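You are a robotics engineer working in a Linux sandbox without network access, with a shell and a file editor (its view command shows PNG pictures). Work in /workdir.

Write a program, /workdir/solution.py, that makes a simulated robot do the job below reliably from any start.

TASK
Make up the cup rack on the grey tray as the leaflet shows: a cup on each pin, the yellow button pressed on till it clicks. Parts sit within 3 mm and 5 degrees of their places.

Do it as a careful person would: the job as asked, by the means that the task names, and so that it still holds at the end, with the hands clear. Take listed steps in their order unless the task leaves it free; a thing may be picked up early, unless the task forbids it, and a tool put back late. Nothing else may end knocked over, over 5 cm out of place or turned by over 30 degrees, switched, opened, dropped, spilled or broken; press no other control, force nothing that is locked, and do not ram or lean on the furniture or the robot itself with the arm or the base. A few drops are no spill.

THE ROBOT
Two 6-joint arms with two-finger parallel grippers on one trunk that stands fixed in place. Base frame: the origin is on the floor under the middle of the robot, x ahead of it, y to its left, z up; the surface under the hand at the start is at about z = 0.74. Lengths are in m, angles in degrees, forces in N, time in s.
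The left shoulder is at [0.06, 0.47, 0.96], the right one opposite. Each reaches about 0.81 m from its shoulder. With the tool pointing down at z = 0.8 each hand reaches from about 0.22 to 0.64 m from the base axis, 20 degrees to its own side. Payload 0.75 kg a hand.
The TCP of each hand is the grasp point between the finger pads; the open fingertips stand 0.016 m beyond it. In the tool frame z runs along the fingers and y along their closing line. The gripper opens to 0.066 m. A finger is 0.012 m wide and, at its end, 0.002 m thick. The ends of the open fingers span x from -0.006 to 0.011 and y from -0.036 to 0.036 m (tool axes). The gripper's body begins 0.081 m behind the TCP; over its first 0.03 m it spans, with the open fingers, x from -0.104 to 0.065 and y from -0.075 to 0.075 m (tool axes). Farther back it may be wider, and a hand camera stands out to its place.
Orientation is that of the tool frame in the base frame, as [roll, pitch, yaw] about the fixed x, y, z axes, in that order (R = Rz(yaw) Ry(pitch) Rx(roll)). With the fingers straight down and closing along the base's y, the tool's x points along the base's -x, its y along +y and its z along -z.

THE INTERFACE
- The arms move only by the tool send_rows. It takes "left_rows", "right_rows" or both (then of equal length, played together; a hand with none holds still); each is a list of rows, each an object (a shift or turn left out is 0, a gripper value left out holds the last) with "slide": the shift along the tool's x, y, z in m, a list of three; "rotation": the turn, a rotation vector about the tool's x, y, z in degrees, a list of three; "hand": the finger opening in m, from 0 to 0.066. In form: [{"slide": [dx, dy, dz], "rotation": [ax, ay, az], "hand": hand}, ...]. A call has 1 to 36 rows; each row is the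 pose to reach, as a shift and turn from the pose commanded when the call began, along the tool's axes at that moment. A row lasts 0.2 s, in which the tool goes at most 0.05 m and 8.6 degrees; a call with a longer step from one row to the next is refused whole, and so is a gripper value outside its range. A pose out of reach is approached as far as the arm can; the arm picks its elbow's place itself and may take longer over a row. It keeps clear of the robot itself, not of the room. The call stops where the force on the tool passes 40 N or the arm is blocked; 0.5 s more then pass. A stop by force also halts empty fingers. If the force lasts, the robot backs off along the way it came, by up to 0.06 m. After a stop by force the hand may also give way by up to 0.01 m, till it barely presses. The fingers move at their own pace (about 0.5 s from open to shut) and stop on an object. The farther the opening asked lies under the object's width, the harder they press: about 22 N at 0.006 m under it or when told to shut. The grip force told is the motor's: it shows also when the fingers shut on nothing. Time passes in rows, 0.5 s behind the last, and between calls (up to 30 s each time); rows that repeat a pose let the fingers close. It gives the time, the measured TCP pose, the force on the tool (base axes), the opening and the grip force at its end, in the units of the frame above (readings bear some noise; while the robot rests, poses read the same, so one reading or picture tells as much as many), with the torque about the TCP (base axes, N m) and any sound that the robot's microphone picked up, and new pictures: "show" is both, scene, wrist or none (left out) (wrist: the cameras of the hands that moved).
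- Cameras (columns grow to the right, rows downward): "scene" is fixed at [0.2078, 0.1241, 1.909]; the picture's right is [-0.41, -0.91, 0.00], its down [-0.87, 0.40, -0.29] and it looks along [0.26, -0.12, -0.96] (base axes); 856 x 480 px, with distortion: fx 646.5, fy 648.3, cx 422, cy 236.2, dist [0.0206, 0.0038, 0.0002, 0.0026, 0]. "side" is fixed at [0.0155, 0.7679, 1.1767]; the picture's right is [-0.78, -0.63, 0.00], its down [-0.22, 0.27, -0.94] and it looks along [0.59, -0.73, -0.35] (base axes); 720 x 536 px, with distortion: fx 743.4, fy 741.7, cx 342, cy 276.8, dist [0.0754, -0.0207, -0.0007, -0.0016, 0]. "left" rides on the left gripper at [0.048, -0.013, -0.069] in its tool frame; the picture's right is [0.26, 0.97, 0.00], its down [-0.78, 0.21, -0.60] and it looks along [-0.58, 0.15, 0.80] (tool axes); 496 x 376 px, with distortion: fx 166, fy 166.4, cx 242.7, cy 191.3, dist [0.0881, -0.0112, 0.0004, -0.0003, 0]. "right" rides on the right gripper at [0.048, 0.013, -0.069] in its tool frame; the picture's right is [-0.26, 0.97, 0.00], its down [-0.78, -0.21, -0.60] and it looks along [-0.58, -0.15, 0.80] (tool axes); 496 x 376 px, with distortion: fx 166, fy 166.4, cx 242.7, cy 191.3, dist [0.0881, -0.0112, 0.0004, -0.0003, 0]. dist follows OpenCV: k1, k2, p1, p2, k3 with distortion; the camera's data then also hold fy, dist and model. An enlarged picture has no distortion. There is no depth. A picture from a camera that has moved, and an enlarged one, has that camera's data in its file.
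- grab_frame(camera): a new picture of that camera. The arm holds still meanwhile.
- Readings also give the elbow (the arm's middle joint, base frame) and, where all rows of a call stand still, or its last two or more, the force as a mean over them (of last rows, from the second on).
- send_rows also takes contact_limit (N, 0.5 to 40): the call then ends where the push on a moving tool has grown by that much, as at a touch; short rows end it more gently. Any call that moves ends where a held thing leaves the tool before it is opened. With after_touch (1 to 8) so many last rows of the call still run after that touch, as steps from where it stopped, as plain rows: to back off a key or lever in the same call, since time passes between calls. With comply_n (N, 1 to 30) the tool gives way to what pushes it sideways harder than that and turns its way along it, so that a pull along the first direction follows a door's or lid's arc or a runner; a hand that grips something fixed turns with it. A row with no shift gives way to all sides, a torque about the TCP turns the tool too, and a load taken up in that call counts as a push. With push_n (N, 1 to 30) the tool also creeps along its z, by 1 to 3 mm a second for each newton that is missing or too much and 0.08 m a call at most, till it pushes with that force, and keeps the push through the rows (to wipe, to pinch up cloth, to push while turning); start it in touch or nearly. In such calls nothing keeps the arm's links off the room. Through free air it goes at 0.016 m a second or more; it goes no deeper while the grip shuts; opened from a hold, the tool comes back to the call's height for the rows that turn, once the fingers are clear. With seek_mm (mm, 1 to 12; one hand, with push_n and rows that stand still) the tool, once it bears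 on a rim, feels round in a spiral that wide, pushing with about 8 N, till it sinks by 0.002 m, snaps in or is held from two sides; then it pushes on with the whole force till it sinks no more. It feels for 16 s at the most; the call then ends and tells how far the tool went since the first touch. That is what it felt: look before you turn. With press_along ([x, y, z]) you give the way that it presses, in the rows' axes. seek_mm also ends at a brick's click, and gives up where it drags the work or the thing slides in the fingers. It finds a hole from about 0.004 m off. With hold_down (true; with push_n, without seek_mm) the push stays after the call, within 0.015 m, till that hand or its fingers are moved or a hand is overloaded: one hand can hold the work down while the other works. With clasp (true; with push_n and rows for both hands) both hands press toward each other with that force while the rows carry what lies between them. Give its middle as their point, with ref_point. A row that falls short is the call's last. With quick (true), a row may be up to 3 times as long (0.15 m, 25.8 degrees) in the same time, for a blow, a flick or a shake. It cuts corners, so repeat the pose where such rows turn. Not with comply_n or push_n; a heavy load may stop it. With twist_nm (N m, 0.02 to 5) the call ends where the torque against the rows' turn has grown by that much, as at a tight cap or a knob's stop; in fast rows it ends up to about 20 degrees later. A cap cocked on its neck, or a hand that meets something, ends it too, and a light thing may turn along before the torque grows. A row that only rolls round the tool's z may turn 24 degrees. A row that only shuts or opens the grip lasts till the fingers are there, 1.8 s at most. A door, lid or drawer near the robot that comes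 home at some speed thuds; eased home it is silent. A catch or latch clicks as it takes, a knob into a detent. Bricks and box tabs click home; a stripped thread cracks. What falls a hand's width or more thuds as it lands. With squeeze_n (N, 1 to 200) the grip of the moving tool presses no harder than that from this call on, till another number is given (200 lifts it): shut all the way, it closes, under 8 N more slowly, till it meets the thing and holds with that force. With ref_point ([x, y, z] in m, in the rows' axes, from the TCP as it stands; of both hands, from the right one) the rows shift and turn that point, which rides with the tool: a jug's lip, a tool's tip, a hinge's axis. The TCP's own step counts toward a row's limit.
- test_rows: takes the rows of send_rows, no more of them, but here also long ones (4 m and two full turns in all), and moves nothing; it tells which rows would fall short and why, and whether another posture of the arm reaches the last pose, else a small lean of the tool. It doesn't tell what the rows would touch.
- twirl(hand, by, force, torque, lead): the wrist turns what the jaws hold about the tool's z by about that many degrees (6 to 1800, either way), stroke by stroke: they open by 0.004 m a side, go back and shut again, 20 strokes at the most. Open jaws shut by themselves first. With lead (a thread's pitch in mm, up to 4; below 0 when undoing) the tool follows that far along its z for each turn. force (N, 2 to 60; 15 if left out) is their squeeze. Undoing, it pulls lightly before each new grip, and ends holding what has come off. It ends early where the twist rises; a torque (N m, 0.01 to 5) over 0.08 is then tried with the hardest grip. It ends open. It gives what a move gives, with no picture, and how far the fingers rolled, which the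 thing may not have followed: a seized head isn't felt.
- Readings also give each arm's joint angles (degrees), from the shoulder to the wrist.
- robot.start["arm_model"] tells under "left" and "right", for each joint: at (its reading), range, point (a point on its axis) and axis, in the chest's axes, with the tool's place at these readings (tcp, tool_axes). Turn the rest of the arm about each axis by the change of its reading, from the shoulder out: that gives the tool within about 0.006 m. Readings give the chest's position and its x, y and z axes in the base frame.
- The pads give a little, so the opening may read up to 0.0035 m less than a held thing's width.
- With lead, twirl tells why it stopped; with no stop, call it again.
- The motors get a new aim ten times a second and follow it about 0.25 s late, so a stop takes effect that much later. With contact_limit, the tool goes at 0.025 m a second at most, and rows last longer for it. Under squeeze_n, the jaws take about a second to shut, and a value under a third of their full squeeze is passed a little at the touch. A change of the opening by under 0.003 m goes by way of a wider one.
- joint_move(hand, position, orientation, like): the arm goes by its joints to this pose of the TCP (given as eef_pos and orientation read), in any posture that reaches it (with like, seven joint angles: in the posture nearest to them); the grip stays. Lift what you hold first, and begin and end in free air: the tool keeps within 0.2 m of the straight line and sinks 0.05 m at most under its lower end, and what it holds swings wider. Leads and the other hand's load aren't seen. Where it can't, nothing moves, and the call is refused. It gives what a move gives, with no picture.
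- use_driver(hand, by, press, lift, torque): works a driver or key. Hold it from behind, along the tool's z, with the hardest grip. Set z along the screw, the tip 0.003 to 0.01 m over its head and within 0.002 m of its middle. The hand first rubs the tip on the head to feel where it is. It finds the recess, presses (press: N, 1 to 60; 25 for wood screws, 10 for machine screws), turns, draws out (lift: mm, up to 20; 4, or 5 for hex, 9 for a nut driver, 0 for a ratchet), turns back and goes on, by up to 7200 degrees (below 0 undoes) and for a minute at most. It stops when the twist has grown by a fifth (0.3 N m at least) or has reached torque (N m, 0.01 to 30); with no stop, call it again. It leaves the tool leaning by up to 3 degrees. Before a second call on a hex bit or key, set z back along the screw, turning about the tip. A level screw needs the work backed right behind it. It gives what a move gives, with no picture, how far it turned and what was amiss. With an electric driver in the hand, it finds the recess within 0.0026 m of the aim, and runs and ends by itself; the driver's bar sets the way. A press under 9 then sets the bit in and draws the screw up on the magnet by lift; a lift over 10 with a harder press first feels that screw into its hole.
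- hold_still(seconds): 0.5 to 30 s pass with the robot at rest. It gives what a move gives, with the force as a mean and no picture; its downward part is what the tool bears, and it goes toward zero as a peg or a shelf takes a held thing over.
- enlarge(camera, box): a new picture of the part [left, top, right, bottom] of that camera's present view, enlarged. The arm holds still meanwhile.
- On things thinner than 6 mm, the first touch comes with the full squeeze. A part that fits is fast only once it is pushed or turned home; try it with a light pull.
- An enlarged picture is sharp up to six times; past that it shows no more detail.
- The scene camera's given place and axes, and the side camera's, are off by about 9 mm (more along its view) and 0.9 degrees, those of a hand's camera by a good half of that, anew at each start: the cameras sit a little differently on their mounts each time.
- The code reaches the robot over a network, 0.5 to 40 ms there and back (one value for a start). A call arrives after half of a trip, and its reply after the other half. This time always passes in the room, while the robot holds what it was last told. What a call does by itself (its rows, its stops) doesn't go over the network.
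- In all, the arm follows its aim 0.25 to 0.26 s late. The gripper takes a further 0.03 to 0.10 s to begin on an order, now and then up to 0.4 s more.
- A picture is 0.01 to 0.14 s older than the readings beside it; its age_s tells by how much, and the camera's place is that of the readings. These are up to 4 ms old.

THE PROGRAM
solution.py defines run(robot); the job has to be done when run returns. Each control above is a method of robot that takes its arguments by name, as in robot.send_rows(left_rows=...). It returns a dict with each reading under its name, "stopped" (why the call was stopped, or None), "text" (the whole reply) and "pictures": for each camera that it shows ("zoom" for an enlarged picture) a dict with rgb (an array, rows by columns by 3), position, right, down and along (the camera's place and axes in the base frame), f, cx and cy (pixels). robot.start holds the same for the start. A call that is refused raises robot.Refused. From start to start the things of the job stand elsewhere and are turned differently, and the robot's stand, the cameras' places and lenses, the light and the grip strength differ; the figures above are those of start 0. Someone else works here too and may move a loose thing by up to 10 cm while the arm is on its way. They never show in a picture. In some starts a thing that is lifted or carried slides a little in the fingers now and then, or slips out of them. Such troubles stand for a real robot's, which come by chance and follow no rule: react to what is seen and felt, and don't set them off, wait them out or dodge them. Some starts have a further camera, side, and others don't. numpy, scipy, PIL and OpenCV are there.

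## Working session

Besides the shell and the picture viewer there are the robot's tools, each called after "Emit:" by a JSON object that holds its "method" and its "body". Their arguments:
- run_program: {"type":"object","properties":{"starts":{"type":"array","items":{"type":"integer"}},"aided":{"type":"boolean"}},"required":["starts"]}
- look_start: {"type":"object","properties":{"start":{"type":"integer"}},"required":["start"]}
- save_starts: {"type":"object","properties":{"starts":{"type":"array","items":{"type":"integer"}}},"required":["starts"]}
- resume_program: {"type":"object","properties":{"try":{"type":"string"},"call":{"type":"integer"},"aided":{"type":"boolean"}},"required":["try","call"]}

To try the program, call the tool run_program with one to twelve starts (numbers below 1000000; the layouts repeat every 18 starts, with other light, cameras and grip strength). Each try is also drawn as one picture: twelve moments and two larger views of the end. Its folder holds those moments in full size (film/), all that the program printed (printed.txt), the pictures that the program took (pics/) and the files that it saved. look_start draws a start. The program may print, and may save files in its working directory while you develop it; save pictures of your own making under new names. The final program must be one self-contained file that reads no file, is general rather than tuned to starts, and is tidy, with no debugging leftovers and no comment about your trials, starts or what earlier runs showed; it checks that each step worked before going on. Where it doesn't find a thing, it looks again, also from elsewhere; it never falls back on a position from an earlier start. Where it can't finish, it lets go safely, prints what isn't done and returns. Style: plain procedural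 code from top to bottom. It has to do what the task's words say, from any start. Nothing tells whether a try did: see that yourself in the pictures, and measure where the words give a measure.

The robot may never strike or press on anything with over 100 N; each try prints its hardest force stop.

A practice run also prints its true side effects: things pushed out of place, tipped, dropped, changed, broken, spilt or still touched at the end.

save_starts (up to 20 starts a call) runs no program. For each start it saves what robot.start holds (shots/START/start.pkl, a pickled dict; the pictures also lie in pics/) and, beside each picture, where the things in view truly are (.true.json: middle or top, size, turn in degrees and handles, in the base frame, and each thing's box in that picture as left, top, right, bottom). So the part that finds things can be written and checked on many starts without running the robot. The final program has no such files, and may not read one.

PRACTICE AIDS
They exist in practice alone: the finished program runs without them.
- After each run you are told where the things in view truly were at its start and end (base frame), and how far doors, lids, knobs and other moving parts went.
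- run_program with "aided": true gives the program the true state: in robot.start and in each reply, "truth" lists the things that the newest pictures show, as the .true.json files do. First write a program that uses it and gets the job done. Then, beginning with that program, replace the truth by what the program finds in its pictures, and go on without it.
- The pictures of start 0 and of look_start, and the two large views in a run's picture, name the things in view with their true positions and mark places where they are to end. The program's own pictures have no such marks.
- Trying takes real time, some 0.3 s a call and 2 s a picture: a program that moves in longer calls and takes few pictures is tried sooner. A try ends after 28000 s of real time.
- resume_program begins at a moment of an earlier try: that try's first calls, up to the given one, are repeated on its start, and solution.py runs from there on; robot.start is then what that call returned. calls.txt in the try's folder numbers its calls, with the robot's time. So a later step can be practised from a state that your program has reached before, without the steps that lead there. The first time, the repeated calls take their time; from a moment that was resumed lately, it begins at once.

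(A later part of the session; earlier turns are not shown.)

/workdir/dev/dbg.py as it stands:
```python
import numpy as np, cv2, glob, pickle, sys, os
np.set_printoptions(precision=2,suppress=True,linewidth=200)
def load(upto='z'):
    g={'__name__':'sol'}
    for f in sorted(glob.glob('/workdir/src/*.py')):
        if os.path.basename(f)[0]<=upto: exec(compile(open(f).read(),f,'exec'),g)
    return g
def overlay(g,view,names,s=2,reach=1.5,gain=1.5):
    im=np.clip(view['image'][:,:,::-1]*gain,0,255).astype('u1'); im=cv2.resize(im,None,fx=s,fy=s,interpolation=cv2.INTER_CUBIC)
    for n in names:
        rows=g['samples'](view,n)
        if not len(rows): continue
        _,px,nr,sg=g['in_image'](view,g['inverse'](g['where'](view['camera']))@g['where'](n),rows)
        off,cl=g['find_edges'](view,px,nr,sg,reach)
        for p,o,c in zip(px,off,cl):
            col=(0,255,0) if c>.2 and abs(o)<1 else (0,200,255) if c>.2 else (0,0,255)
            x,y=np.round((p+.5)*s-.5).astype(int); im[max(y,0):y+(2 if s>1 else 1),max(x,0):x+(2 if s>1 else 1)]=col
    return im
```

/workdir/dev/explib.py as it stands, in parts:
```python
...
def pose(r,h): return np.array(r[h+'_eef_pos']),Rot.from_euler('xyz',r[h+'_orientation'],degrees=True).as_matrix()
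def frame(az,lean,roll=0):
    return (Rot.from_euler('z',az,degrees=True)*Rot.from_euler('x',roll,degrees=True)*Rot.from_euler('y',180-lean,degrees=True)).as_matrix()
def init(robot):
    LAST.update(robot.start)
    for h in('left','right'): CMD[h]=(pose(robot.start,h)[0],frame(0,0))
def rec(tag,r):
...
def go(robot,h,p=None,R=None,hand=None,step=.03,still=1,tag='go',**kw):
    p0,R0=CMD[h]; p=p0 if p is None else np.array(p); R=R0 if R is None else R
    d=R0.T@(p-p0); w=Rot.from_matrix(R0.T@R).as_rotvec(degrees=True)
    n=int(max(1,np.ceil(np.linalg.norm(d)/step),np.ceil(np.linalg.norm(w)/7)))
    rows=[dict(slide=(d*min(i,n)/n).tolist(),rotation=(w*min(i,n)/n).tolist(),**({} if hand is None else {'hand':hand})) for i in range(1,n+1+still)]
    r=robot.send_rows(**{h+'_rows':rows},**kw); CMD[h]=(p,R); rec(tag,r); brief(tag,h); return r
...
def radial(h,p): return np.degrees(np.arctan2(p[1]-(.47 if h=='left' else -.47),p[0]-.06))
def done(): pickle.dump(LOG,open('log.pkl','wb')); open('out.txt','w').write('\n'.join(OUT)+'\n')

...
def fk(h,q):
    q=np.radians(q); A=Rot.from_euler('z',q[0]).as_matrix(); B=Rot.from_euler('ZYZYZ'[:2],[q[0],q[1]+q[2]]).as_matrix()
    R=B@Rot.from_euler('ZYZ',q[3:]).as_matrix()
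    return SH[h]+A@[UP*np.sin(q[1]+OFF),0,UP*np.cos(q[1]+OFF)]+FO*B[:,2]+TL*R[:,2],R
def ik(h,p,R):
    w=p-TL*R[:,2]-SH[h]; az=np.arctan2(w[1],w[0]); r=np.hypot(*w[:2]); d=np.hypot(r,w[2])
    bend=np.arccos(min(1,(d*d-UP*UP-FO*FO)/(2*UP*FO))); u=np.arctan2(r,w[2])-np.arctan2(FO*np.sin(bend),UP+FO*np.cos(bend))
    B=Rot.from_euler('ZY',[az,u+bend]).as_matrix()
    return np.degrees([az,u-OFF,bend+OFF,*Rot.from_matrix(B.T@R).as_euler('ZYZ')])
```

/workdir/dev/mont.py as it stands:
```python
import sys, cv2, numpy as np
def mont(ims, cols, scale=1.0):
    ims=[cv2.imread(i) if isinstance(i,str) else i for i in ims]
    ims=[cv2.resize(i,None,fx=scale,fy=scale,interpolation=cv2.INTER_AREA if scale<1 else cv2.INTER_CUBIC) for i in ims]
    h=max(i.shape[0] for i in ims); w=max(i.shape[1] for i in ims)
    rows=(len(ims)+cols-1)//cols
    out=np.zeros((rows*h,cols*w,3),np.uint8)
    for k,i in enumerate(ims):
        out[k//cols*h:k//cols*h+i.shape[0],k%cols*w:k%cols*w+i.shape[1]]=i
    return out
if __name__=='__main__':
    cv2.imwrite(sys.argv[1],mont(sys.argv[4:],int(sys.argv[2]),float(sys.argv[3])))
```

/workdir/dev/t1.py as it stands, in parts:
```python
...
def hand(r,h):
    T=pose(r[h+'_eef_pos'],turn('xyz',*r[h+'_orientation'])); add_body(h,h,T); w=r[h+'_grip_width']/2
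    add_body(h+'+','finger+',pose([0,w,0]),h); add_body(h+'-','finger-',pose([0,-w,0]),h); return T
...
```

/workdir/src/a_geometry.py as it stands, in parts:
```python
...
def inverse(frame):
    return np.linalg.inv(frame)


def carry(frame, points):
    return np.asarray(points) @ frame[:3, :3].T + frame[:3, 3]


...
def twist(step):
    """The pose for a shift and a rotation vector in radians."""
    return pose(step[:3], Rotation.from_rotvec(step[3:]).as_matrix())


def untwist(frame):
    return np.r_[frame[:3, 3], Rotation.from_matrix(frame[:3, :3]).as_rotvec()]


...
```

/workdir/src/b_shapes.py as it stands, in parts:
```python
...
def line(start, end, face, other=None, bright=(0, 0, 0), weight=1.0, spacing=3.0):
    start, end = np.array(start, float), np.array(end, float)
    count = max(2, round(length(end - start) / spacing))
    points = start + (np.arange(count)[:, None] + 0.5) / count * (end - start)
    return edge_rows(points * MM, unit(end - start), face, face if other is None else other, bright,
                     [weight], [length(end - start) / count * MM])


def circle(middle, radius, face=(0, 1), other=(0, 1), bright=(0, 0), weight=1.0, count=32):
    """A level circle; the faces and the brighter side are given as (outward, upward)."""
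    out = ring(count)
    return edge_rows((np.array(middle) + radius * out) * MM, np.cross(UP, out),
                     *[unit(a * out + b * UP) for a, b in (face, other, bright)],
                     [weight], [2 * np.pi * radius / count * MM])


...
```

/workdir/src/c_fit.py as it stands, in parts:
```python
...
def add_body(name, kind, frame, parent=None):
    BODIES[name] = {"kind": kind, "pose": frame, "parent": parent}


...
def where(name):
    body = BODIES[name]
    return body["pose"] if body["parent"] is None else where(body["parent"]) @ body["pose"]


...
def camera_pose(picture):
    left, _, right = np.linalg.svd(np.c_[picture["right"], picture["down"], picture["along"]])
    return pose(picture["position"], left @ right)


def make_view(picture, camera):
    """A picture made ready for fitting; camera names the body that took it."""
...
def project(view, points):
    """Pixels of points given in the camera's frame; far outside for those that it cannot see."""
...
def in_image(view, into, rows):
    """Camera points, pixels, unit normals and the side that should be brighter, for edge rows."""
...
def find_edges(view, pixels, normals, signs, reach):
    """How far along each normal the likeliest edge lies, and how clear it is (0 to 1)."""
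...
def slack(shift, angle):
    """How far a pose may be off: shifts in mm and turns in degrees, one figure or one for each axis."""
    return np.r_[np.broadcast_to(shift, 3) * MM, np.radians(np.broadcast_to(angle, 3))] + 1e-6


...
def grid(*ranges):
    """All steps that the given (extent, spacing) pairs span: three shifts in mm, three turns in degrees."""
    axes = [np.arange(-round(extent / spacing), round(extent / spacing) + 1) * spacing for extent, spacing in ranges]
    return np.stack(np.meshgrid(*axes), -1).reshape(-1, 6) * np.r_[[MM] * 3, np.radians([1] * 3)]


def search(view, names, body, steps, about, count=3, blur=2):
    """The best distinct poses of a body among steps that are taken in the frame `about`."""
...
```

```bash
cd /workdir; sed -i "s/CMD\[h\]=(pose(robot.start,h)\[0\],frame(0,0))/CMD[h]=pose(robot.start,h)/" dev/explib.py
cat >> dev/explib.py <<'E'
def run(robot):
    try: _run(robot)
    finally: done()
E
cat dev/explib.py - > solution.py <<'E'
def _run(robot):
    init(robot); h='left'
    p=np.array([.45,.07,.92]); R=frame(radial(h,p),20); go(robot,h,p,R); q=ik(h,p,R)
    for i in range(12): go(robot,h,tag='zero')
    for j in (4,0,2,1):
        for i in range(22):
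            q[j]+=.08 if j!=1 else -.15; go(robot,h,*fk(h,q),tag='j%d'%j,still=1)
    for i in range(12):
        q[4]-=.08; go(robot,h,*fk(h,q),tag='long',still=6)
    for i in range(12):
        q[4]-=.08; go(robot,h,*fk(h,q),tag='short',still=0)
E
```

```text
(no output)
```

Emit:
{"method": "run_program", "body": {"starts": [0]}}

```text
start 0: the program ran to its end; ended at 125 s after 125 calls; force stops 0; side effects: none; picture: runs/008_start0/film.png
truly, at the start (base frame, m): rack bar middle [0.618, 0.09, 0.749], turned -88.0 degrees; mandrel pin middle [0.433, -0.244, 0.824], turned -79.0 degrees; trimmed cup middle [0.619, 0.333, 0.784], turned -4.0 degrees; mandrel pin middle [0.492, -0.233, 0.824], turned -79.0 degrees; trimmed cup middle [0.392, 0.236, 0.784], turned -3.0 degrees; mandrel pin middle [0.551, -0.222, 0.824], turned -79.0 degrees; trimmed cup middle [0.505, 0.319, 0.784], turned 114.0 degrees; mandrel pin middle [0.473, -0.297, 0.824], turned -79.0 degrees; trimmed cup middle [0.401, 0.347, 0.784], turned 14.0 degrees; mandrel pin middle [0.532, -0.286, 0.824], turned -79.0 degrees; trimmed cup middle [0.569, 0.407, 0.784], turned 164.0 degrees; lot button middle [0.629, -0.202, 0.748], turned -2.0 degrees; grey set-up tray middle [0.488, 0.01, 0.761], turned -90.0 degrees; mould base middle [0.488, -0.83, 0.805], turned -90.0 degrees; core plate middle [0.443, -0.58, 0.749], turned -90.0 degrees; stripper plate middle [0.538, -0.58, 0.745], turned -90.0 degrees
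truly, at the end (base frame, m): rack bar middle [0.618, 0.09, 0.749], turned -88.0 degrees; mandrel pin middle [0.433, -0.244, 0.824], turned -79.0 degrees; trimmed cup middle [0.619, 0.333, 0.784], turned -4.0 degrees; mandrel pin middle [0.492, -0.233, 0.824], turned -79.0 degrees; trimmed cup middle [0.392, 0.236, 0.784], turned -3.0 degrees; mandrel pin middle [0.551, -0.222, 0.824], turned -79.0 degrees; trimmed cup middle [0.505, 0.319, 0.784], turned 114.0 degrees; mandrel pin middle [0.473, -0.297, 0.824], turned -79.0 degrees; trimmed cup middle [0.401, 0.347, 0.784], turned 14.0 degrees; mandrel pin middle [0.532, -0.286, 0.824], turned -79.0 degrees; trimmed cup middle [0.569, 0.407, 0.784], turned 164.0 degrees; lot button middle [0.629, -0.202, 0.748], turned -2.0 degrees; grey set-up tray middle [0.488, 0.01, 0.761], turned -90.0 degrees; mould base middle [0.488, -0.83, 0.805], turned -90.0 degrees; core plate middle [0.443, -0.58, 0.749], turned -90.0 degrees; leaflet middle [0.809, 0.021, 0.873], turned -89.0 degrees
```

```bash
cd /workdir/dev; cat > plot.py <<'E'
import numpy as np, cv2
def plot(series,w=1500,h=130):
    out=[]
    for name,ys in series:
        im=np.full((h,w,3),255,'u1'); ys=[np.asarray(y,float) for y in ys]; lo=min(np.nanmin(y) for y in ys); hi=max(np.nanmax(y) for y in ys)+1e-9
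        for y,c in zip(ys,[(0,0,255),(255,0,0),(0,140,0),(0,0,0)]):
            P=np.c_[np.linspace(10,w-10,len(y)),h-8-(y-lo)/(hi-lo)*(h-16)].astype(int); cv2.polylines(im,[P],False,c,1)
            for p in P: cv2.circle(im,tuple(map(int,p)),2,c,-1)
        cv2.putText(im,f'{name} {lo:.2f}..{hi:.2f}',(5,14),0,.5,(0,0,0)); im[-1]=128; out.append(im)
    return np.vstack(out)
E
python3 - <<'E'
from explib import *
from plot import plot
L=pickle.load(open('../runs/008_start0/log.pkl','rb'))
qc=np.array([ik('left',*c['left']) for t,r,c,_ in L]); q=np.array([np.array(r['left_joint angles'])[[0,1,3,4,5,6]]*[-1,1,1,-1,1,-1] for t,r,c,_ in L]); qi=np.array([ik('left',*pose(r,'left')) for t,r,c,_ in L])
P=np.array([r['left_eef_pos'] for t,r,c,_ in L])*1e3;Pc=np.array([c['left'][0] for t,r,c,_ in L])*1e3
cv2.imwrite('a.png',plot([('j%d'%j,[qc[:,j],q[:,j],qi[:,j]]) for j in range(6)]+[('xyz'[k],[Pc[:,k],P[:,k]]) for k in range(3)]))
E
```

```text
(no output)
```

View /workdir/dev/a.png

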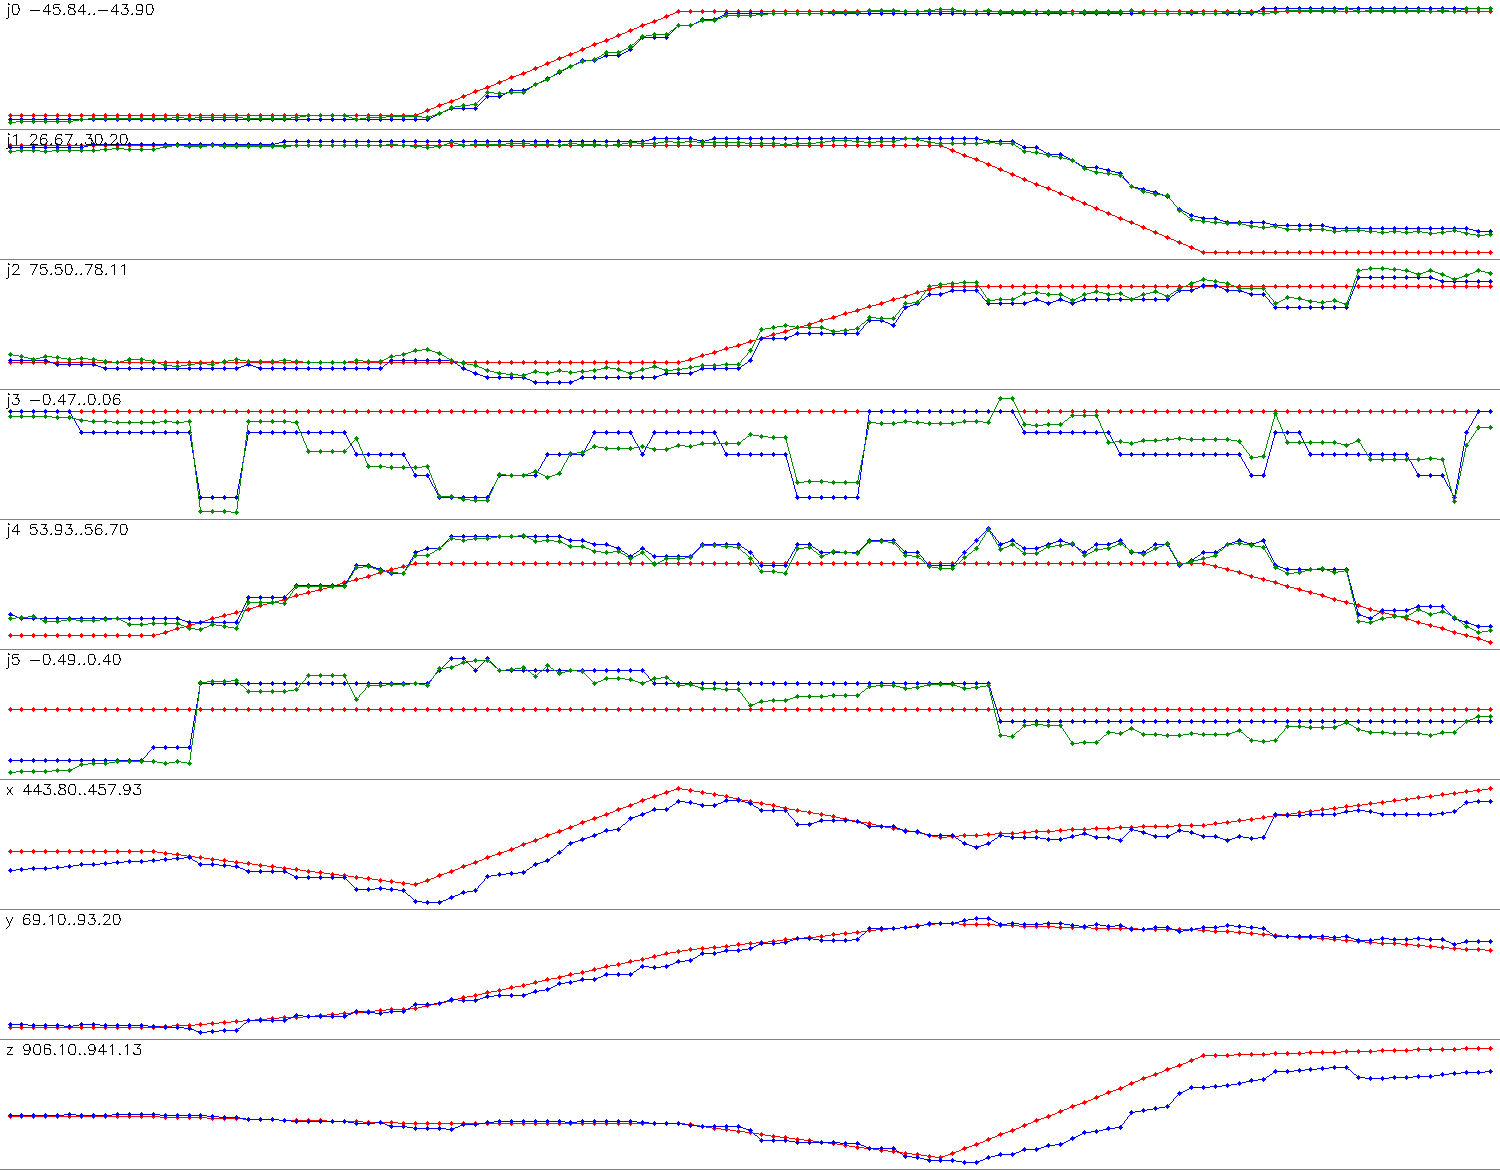

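```bash
cd /workdir; cat > dev/t4.py <<'E'
from t1 import *
from scipy.optimize import minimize
def finger(side,a,t,o,b,c,d,b2):
    sh=SHAPES['finger+' if side>0 else 'finger-']; S=lambda x,y,z:(x,side*y,z)
    sh['edges']=np.vstack([line(S(a,t+o,16),S(b,d,-25),(1,0,0),bright=S(0,1,0),spacing=1),line(S(-a,o,16),S(-b2,c,-25),S(0,-1,0),bright=(-1,0,0),spacing=1),line(S(-a,o,16),S(a,o,16),S(0,-1,0),bright=(0,0,1),spacing=.5)])
    sh['solids']=[]
V=[]
for s in range(18):
    r=pickle.load(open(f'../shots/{s}/start.pkl','rb'))
    for h in HANDS: V.append((r,h,make_view(r['pictures'][h],'cam')))
C={}
def setup(k):
    r,h,v=V[k]; BODIES.clear(); T=hand(r,h); BODIES[h]['kind']=None; N=inverse(T)@camera_pose(r['pictures'][h]); add_body('cam',None,C.get(k,N),h); return h,v,N
x=np.array([6,2,0,20.7,3.8,19.3,20.7])
for it in range(6):
    for sd in(1,-1): finger(sd,*x)
    Q=[];E=[];data=[]
    for k in range(len(V)):
        h,v,N=setup(k); names=[h+'+',h+'-']; best=None
        for P in ([C[k]] if k in C else [])+search(v,names,'cam',grid((12,1),(12,1),(10,2.5),(0,1),(0,1),(0,1)),where('cam'),2):
            BODIES['cam']['pose']=P; q=fit([v],names,{'cam':slack(5,.4)},(5,4,3,2,2),{'cam':N}); sc=np.mean([a[1] for a in q.values()])
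            if best is None or sc>best[0]: best=sc,BODIES['cam']['pose']
        C[k]=BODIES['cam']['pose']=best[1]; Q.append(best[0]); E.append(np.r_[(C[k][:3,3]-N[:3,3])*1e3,np.degrees(untwist(inverse(N)@C[k])[3:])])
        for n in names:
            rows=SHAPES[BODIES[n]['kind']]['edges']; into=inverse(where('cam'))@where(n); _,px,nr,sg=in_image(v,into,rows); off,cl=find_edges(v,px,nr,sg,3)
            data.append((k,n,np.arange(len(rows)),px+off[:,None]*nr,nr,cl,rows.copy()))
    E=np.array(E); print(x,np.round(np.percentile(Q,[0,10,50]),2),E.mean(0),E.std(0))
    def pts(sd,x,rows):
        a,t,o,b,c,d,b2=x; S=lambda x,y,z:np.array((x,sd*y,z)); brk=np.flatnonzero(np.abs(np.diff(rows[:,3:6],axis=0)).sum(1)>1e-6)+1; n=np.diff(np.r_[0,brk,len(rows)])
        return np.vstack([p+(np.arange(m)[:,None]+.5)/m*(q-p) for (p,q),m in zip([(S(a,t+o,16),S(b,d,-25)),(S(-a,o,16),S(-b2,c,-25)),(S(-a,o,16),S(a,o,16))],n)])*1e-3
    Ns=[setup(k)[2] for k in range(len(V))]
    def res(z):
        out=[]
        for k,n,i,tg,nr,cl,rows in data:
            r,h,v=V[k]; sd=1 if n[-1]=='+' else -1; cam=Ns[k]@twist(z[7+6*k:13+6*k]*slack(5,.5))
            P=carry(inverse(cam),pts(sd,z[:7],rows)+[0,sd*r[h+'_grip_width']/2,0]); out.append(((project(v,P)-tg)*nr).sum(1)*cl)
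        return np.r_[np.concatenate(out),z[7:],(z[0]-6)*5,z[2]*10,(z[3]-z[6])*3]
    from scipy.optimize import least_squares
    z0=np.r_[x,np.concatenate([untwist(inverse(Ns[k])@C[k])/slack(5,.5) for k in range(len(V))])]
    if it<5:
        z=least_squares(res,z0,loss='soft_l1',max_nfev=3).x; x=z[:7]
        for k in range(len(V)): C[k]=Ns[k]@twist(z[7+6*k:13+6*k]*slack(5,.5))
ims=[]
for k in np.argsort(Q)[[0,1,18]]:
    h,v,N=setup(k); ims.append(overlay(g,v,[h+'+',h+'-'])[200:600,160:860])
cv2.imwrite('a.png',mont(ims,3))
E
cd dev; time python3 t4.py
```

```text
[ 6.   2.   0.  20.7  3.8 19.3 20.7] [0.37 0.38 0.49] [-2.71 -1.17  3.63  0.06  0.02  0.04] [4.2  3.65 7.09 0.15 0.14 0.24]
[ 5.58  5.16  0.06 20.64  3.68  7.86 19.87] [0.47 0.52 0.66] [-2.44 -1.19  3.42 -0.19  0.03  0.03] [3.96 3.54 6.51 0.31 0.17 0.42]
[ 5.1   2.51 -0.67 17.62  3.25  8.13 19.27] [0.61 0.67 0.84] [-4.4  -1.24  4.04 -0.29  0.03 -0.03] [3.19 3.13 4.76 0.48 0.21 0.64]
[ 4.36  0.94 -1.32 15.02  1.15 10.94 15.82] [0.67 0.85 0.93] [-5.82 -1.14  3.55 -0.17 -0.01  0.02] [3.41 3.03 4.18 0.4  0.21 0.47]
[ 4.54  1.46 -1.79 13.75  1.43 15.14 17.58] [0.9  0.94 0.97] [-6.74 -1.09  6.3  -0.12  0.02  0.08] [3.72 3.02 4.35 0.29 0.2  0.35]
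[ 4.82  1.85  0.08 14.    3.33 17.39 17.92] [0.89 0.93 0.97] [-4.28 -1.15  1.68 -0.09  0.01  0.08] [3.96 2.99 4.6  0.28 0.18 0.33]
real	1m3.458s
user	1m3.006s
sys	0m1.612s
```

View /workdir/dev/a.png

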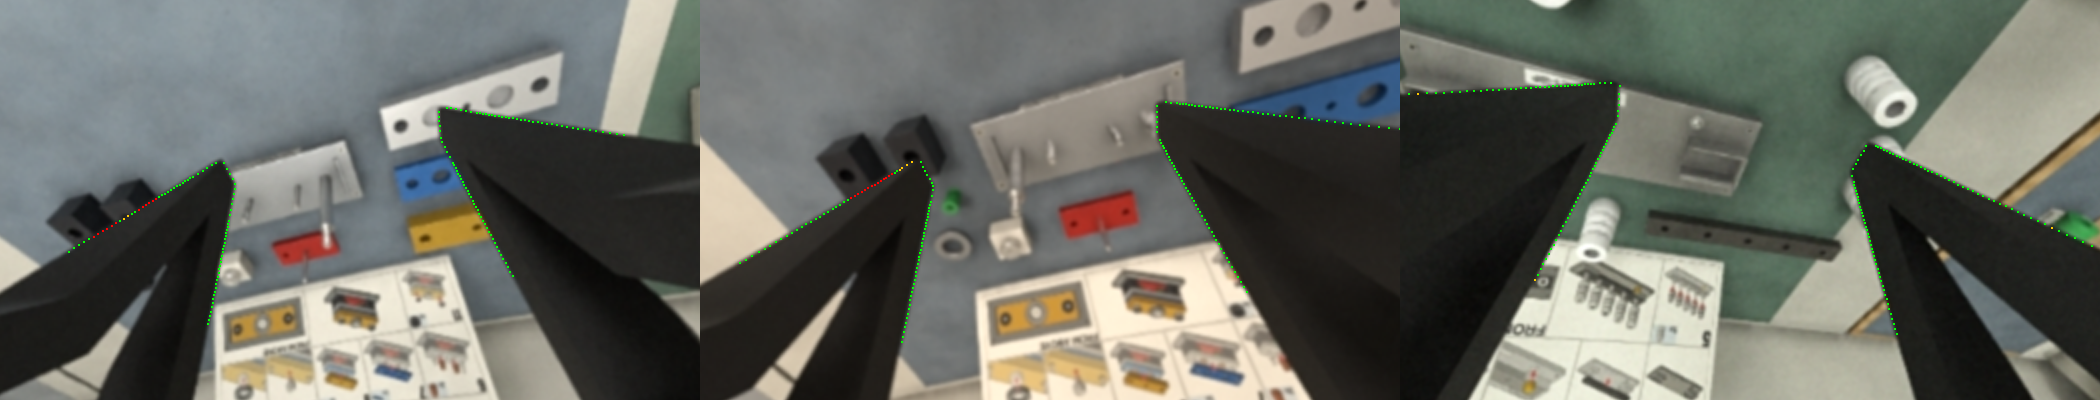

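```bash
cd /workdir; ls -la . src dev runs; cat src/a_geometry.py; cat src/b_shapes.py
```

```text
.:
total 36
drwxr-xr-x  8 agent agent 4096 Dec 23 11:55 .
drwxr-xr-x 22 root  root  4096 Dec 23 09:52 ..
drwxr-xr-x  2 agent agent 4096 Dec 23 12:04 dev
drwxr-xr-x  2 agent agent 4096 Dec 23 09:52 pics
drwxr-xr-x  9 agent agent 4096 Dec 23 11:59 runs
drwxr-xr-x 20 agent agent 4096 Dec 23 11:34 shots
-rw-r--r--  1 agent agent 3356 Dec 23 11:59 solution.py
drwxr-xr-x  2 agent agent 4096 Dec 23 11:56 src
drwxr-xr-x  3 agent agent 4096 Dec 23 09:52 start0

dev:
total 13724
drwxr-xr-x 2 agent agent     4096 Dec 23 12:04 .
drwxr-xr-x 8 agent agent     4096 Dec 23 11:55 ..
-rw-r--r-- 1 agent agent   870426 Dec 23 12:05 a.png
-rw-r--r-- 1 agent agent  1154275 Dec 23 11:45 b.png
-rw-r--r-- 1 agent agent     2767 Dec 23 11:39 ba.py
-rw-r--r-- 1 agent agent      974 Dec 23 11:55 dbg.py
-rw-r--r-- 1 agent agent     2880 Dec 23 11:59 explib.py
-rw-r--r-- 1 agent agent      622 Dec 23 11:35 mont.py
-rw-r--r-- 1 agent agent      620 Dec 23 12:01 plot.py
-rw-r--r-- 1 agent agent     1581 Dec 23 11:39 prof.py
-rw-r--r-- 1 agent agent     1709 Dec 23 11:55 t1.py
-rw-r--r-- 1 agent agent    43581 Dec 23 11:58 t2.pkl
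-rw-r--r-- 1 agent agent     1234 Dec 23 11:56 t2.py
-rw-r--r-- 1 agent agent     1935 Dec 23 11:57 t3.py
-rw-r--r-- 1 agent agent     3009 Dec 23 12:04 t4.py
-rw-r--r-- 1 agent agent     2671 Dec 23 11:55 w0.pkl
-rw-r--r-- 1 agent agent 11924126 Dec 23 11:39 z0.pkl

runs:
total 36
drwxr-xr-x 9 agent agent 4096 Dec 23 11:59 .
drwxr-xr-x 8 agent agent 4096 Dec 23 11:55 ..
drwxr-xr-x 3 agent agent 4096 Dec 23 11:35 002_start1
drwxr-xr-x 4 agent agent 4096 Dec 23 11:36 003_start0
drwxr-xr-x 4 agent agent 4096 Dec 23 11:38 004_start0
drwxr-xr-x 4 agent agent 4096 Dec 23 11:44 005_start0
drwxr-xr-x 4 agent agent 4096 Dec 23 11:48 006_start0
drwxr-xr-x 4 agent agent 4096 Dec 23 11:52 007_start0
drwxr-xr-x 4 agent agent 4096 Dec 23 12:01 008_start0

src:
total 36
drwxr-xr-x 2 agent agent  4096 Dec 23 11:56 .
drwxr-xr-x 8 agent agent  4096 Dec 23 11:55 ..
-rw-r--r-- 1 agent agent  1740 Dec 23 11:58 a_geometry.py
-rw-r--r-- 1 agent agent  7265 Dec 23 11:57 b_shapes.py
-rw-r--r-- 1 agent agent 13712 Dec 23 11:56 c_fit.py
"""Makes up the cup rack: bar into the tray, button onto its stud, five pins, five cups.

Every part is found by fitting the edges of its shape to the pictures. Lengths are in metres
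and angles in degrees, but the shapes of the parts are written down in millimetres.
"""
import cv2
import numpy as np
from scipy.spatial import ConvexHull
from scipy.spatial.transform import Rotation

MM = 0.001
TABLE = 0.74
UP = np.array([0.0, 0.0, 1.0])
HANDS = ("left", "right")


# ---------------------------------------------------------------- poses

def pose(place=(0, 0, 0), axes=None):
    out = np.eye(4)
    out[:3, 3] = place
    if axes is not None:
        out[:3, :3] = axes
    return out


def turn(order, *angles):
    return Rotation.from_euler(order, angles if len(order) > 1 else angles[0], degrees=True).as_matrix()


def inverse(frame):
    return np.linalg.inv(frame)


def carry(frame, points):
    return np.asarray(points) @ frame[:3, :3].T + frame[:3, 3]


def shifted(frame, shift):
    return pose(frame[:3, 3] + shift, frame[:3, :3])


def raised(frame, height):
    return shifted(frame, height * UP)


def twist(step):
    """The pose for a shift and a rotation vector in radians."""
    return pose(step[:3], Rotation.from_rotvec(step[3:]).as_matrix())


def untwist(frame):
    return np.r_[frame[:3, 3], Rotation.from_matrix(frame[:3, :3]).as_rotvec()]


def length(vectors):
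    return np.linalg.norm(vectors, axis=-1)


def unit(vectors):
    return vectors / (length(vectors)[..., None] + 1e-12)


def tilt(frame):
    return np.degrees(np.arccos(np.clip(frame[2, 2], -1, 1)))


def heading(vector):
    return np.degrees(np.arctan2(vector[1], vector[0]))


def wrapped(angle):
    return (angle + 180) % 360 - 180


# ---------------------------------------------------------------- shapes
# A shape has solids (convex, they hide things and are kept clear of) and edges. A row of the
# edges holds: point, direction, the normals of the two faces that meet there, the direction
# of the brighter side (zero where that depends on the light), weight and sample spacing.

def solid(corners):
    corners = np.asarray(corners, float) * MM
    hull = ConvexHull(corners)
    middle = (corners.min(0) + corners.max(0)) / 2
    return {"planes": np.unique(hull.equations.round(6), axis=0), "corners": corners[hull.vertices],
            "middle": middle, "radius": length(corners - middle).max()}


def box(xs, ys, zs):
    return solid([(x, y, z) for x in xs for y in ys for z in zs])


def ring(count):
    angles = (np.arange(count) + 0.5) * 2 * np.pi / count
    return np.c_[np.cos(angles), np.sin(angles), np.zeros(count)]


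def drum(*profile):
    return solid(np.vstack([radius * ring(16) + z * UP for radius, z in profile]))


def edge_rows(points, *columns):
    count = len(points)
    return np.hstack([points] + [np.broadcast_to(column, (count, np.shape(column)[-1])) for column in columns])


def line(start, end, face, other=None, bright=(0, 0, 0), weight=1.0, spacing=3.0):
    start, end = np.array(start, float), np.array(end, float)
    count = max(2, round(length(end - start) / spacing))
    points = start + (np.arange(count)[:, None] + 0.5) / count * (end - start)
    return edge_rows(points * MM, unit(end - start), face, face if other is None else other, bright,
                     [weight], [length(end - start) / count * MM])


def circle(middle, radius, face=(0, 1), other=(0, 1), bright=(0, 0), weight=1.0, count=32):
    """A level circle; the faces and the brighter side are given as (outward, upward)."""
    out = ring(count)
    return edge_rows((np.array(middle) + radius * out) * MM, np.cross(UP, out),
                     *[unit(a * out + b * UP) for a, b in (face, other, bright)],
                     [weight], [2 * np.pi * radius / count * MM])


def block_edges(half_x, half_y, height, contrast, foot_weight):
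    rows = []
    for normal, along, reach, half in (((1, 0, 0), (0, 1, 0), half_x, half_y), ((0, 1, 0), (1, 0, 0), half_y, half_x)):
        for sign in (1, -1):
            out, run = sign * np.array(normal), half * np.array(along)
            top = out * reach + height * UP
            rows.append(line(top - run, top + run, UP, out, bright=-out if contrast > 0 else (0, 0, 0)))
            rows.append(line(out * reach - run, out * reach + run, out, bright=-contrast * (out - UP),
                             weight=foot_weight))
    for x in (1, -1):
        for y in (1, -1):
            rows.append(line((x * half_x, y * half_y, 0), (x * half_x, y * half_y, height), (x, 0, 0), (0, y, 0),
                             weight=0.5))
    return rows


def shape(solids, edges, flanks=(), contrast=0):
    """Flanks are the (radius, z, radius, z) of round faces, whose outlines depend on the view."""
    return {"solids": solids, "edges": np.vstack(edges) if edges else np.zeros((0, 17)),
            "flanks": flanks, "contrast": contrast}


def tray_shape():
    solids = [box((-65, 65), (-185, 185), (0, 15.6))]
    edges = block_edges(64.5, 184.5, 15.5, 1, 0)
    edges = [rows * np.r_[np.ones(15), 0.5, 1] for rows in edges]
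    label = [(-60, -80, 16.3), (-44, -80, 16.3), (-44, 20, 16.3), (-60, 20, 16.3)]
    for start, end in zip(label, label[1:] + label[:1]):
        edges.append(line(start, end, UP, bright=np.cross(UP, unit(np.subtract(end, start))), spacing=2))
    for y in (1, -1):
        solids.append(box((-26, 26), (y * 100, y * 176), (16, 20)))
        solids.append(solid([(x, y * b, z) for x in (-26, 26)
                             for b, z in ((176, 16), (176, 42), (174, 42), (171, 38), (171, 16))]))
        edges.append(line((-26, y * 176, 42), (26, y * 176, 42), UP, (0, y, 0), spacing=2))
        for x in (1, -1):
            solids.append(solid([(x * a, y * b, z) for b in (100, 171)
                                 for a, z in ((26, 16), (26, 42), (24, 42), (21, 38), (21, 16))]))
            edges.append(line((x * 26, y * 100, 42), (x * 26, y * 171, 42), UP, (x, 0, 0), spacing=2))
            edges.append(line((x * 21, y * 100, 38), (x * 21, y * 171, 38), (-x, 0, 0), bright=UP, weight=0.5))
            for b in (100, 176):
                edges.append(line((x * 26, y * b, 17), (x * 26, y * b, 41), (x, 0, 0), (0, y * np.sign(b - 150), 0),
                                  spacing=2))
            edges.append(circle((x * 52.5, y * 172.5, 16.8), 1.7, bright=(1, 0), weight=2, count=8))
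    edges.append(circle((*STUD, 18), 9, weight=0.5))
    return shape(solids, edges)


def bar_shape():
    holes = [circle((0, y, 18), 6.4, bright=(1, 0)) for y in HOLES]
    return shape([box((-20, 20), (-170, 170), (0, 18))], block_edges(20, 170, 18, -1, 0.15) + holes)


def block_shape():
    return shape([box((-50, 50), (-82, 82), (0, 30))], block_edges(50, 82, 30, 1, 0.15))


def pin_shape():
    solids = [drum((6, 0), (6, 54)), drum((12.5, 17), (12.5, 23), (11.5, 24)), drum((15, 54), (15, 58)),
              drum((8, 58), (8, 131), (7, 139), (4.8, 143))]
    edges = [circle((0, 0, 131), 8, (1, 0), (1, 0), (0, -1), weight=2),
             circle((0, 0, 143), 4.8, (0, 1), (1, 0.55), count=16),
             circle((0, 0, 58), 15, (0, 1), (1, 0), count=48), circle((0, 0, 54), 15, (1, 0), (0, -1), count=48),
             circle((0, 0, 17), 12.5, (1, 0), (0, -1), count=40)]
    flanks = [(8, 60, 8, 130), (8, 131, 7, 139), (7, 139, 4.8, 143), (6, 26, 6, 46), (12.5, 17, 12.5, 23),
              (15, 54, 15, 58)]
    return shape(solids, edges, flanks)


def cup_shape():
    bands = [(20.1, 68.5, 19.9, 88), (21, 50, 20.6, 61), (21.7, 32.5, 21.4, 43), (22.9, 4, 22.6, 25)]
    solids = [drum((19.8, 88), (22.5, 4), (21, 0))]
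    edges = [circle((0, 0, 88), 19.9, (0, 1), (1, 0), (-1, 1), count=48),
             circle((0, 0, 88), 9.9, bright=(1, 0), count=24)]
    return shape(solids, edges, bands, contrast=1)


def button_shape():
    return shape([drum((13, 0), (13, 14), (11.5, 16))],
                 [circle((0, 0, 0), 13, (1, 0), (1, 0), (-1, 1), count=40)],
                 [(13, 0, 13, 14)], contrast=1)


def finger_shape(side):
    """One finger, about the middle of its pad's plane, in the tool's axes."""
    def tip(x, inner, outer, z):
        return [(a, side * b, z) for a in (-x, x) for b in (inner, outer)]
    return shape([solid(tip(6, 0, 2, 16) + tip(29, 6, 29, -48)), solid(tip(29, 6, 29, -48) + tip(22, 8, 29, -80))], [])


def palm_shape(side):
    return shape([box((-21, 21), (-78, 78), (-110, -79)), box((-32, 32), (-78, 78), (-112, -102)),
                  box((-42, 22), (-25, 25), (-215, -110)), box((-125, -40), (-30, 30), (-152, -103)),
                  box((20, 68), (-13 * side - 13, -13 * side + 13), (-101, -75))], [])


HOLES = (-140, -70, 0, 70, 140)
STUD = (-46.2, 105)
SHAPES = {"tray": tray_shape(), "bar": bar_shape(), "block": block_shape(), "pin": pin_shape(),
          "cup": cup_shape(), "button": button_shape(), "finger+": finger_shape(1), "finger-": finger_shape(-1),
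          "left": palm_shape(1), "right": palm_shape(-1)}
```

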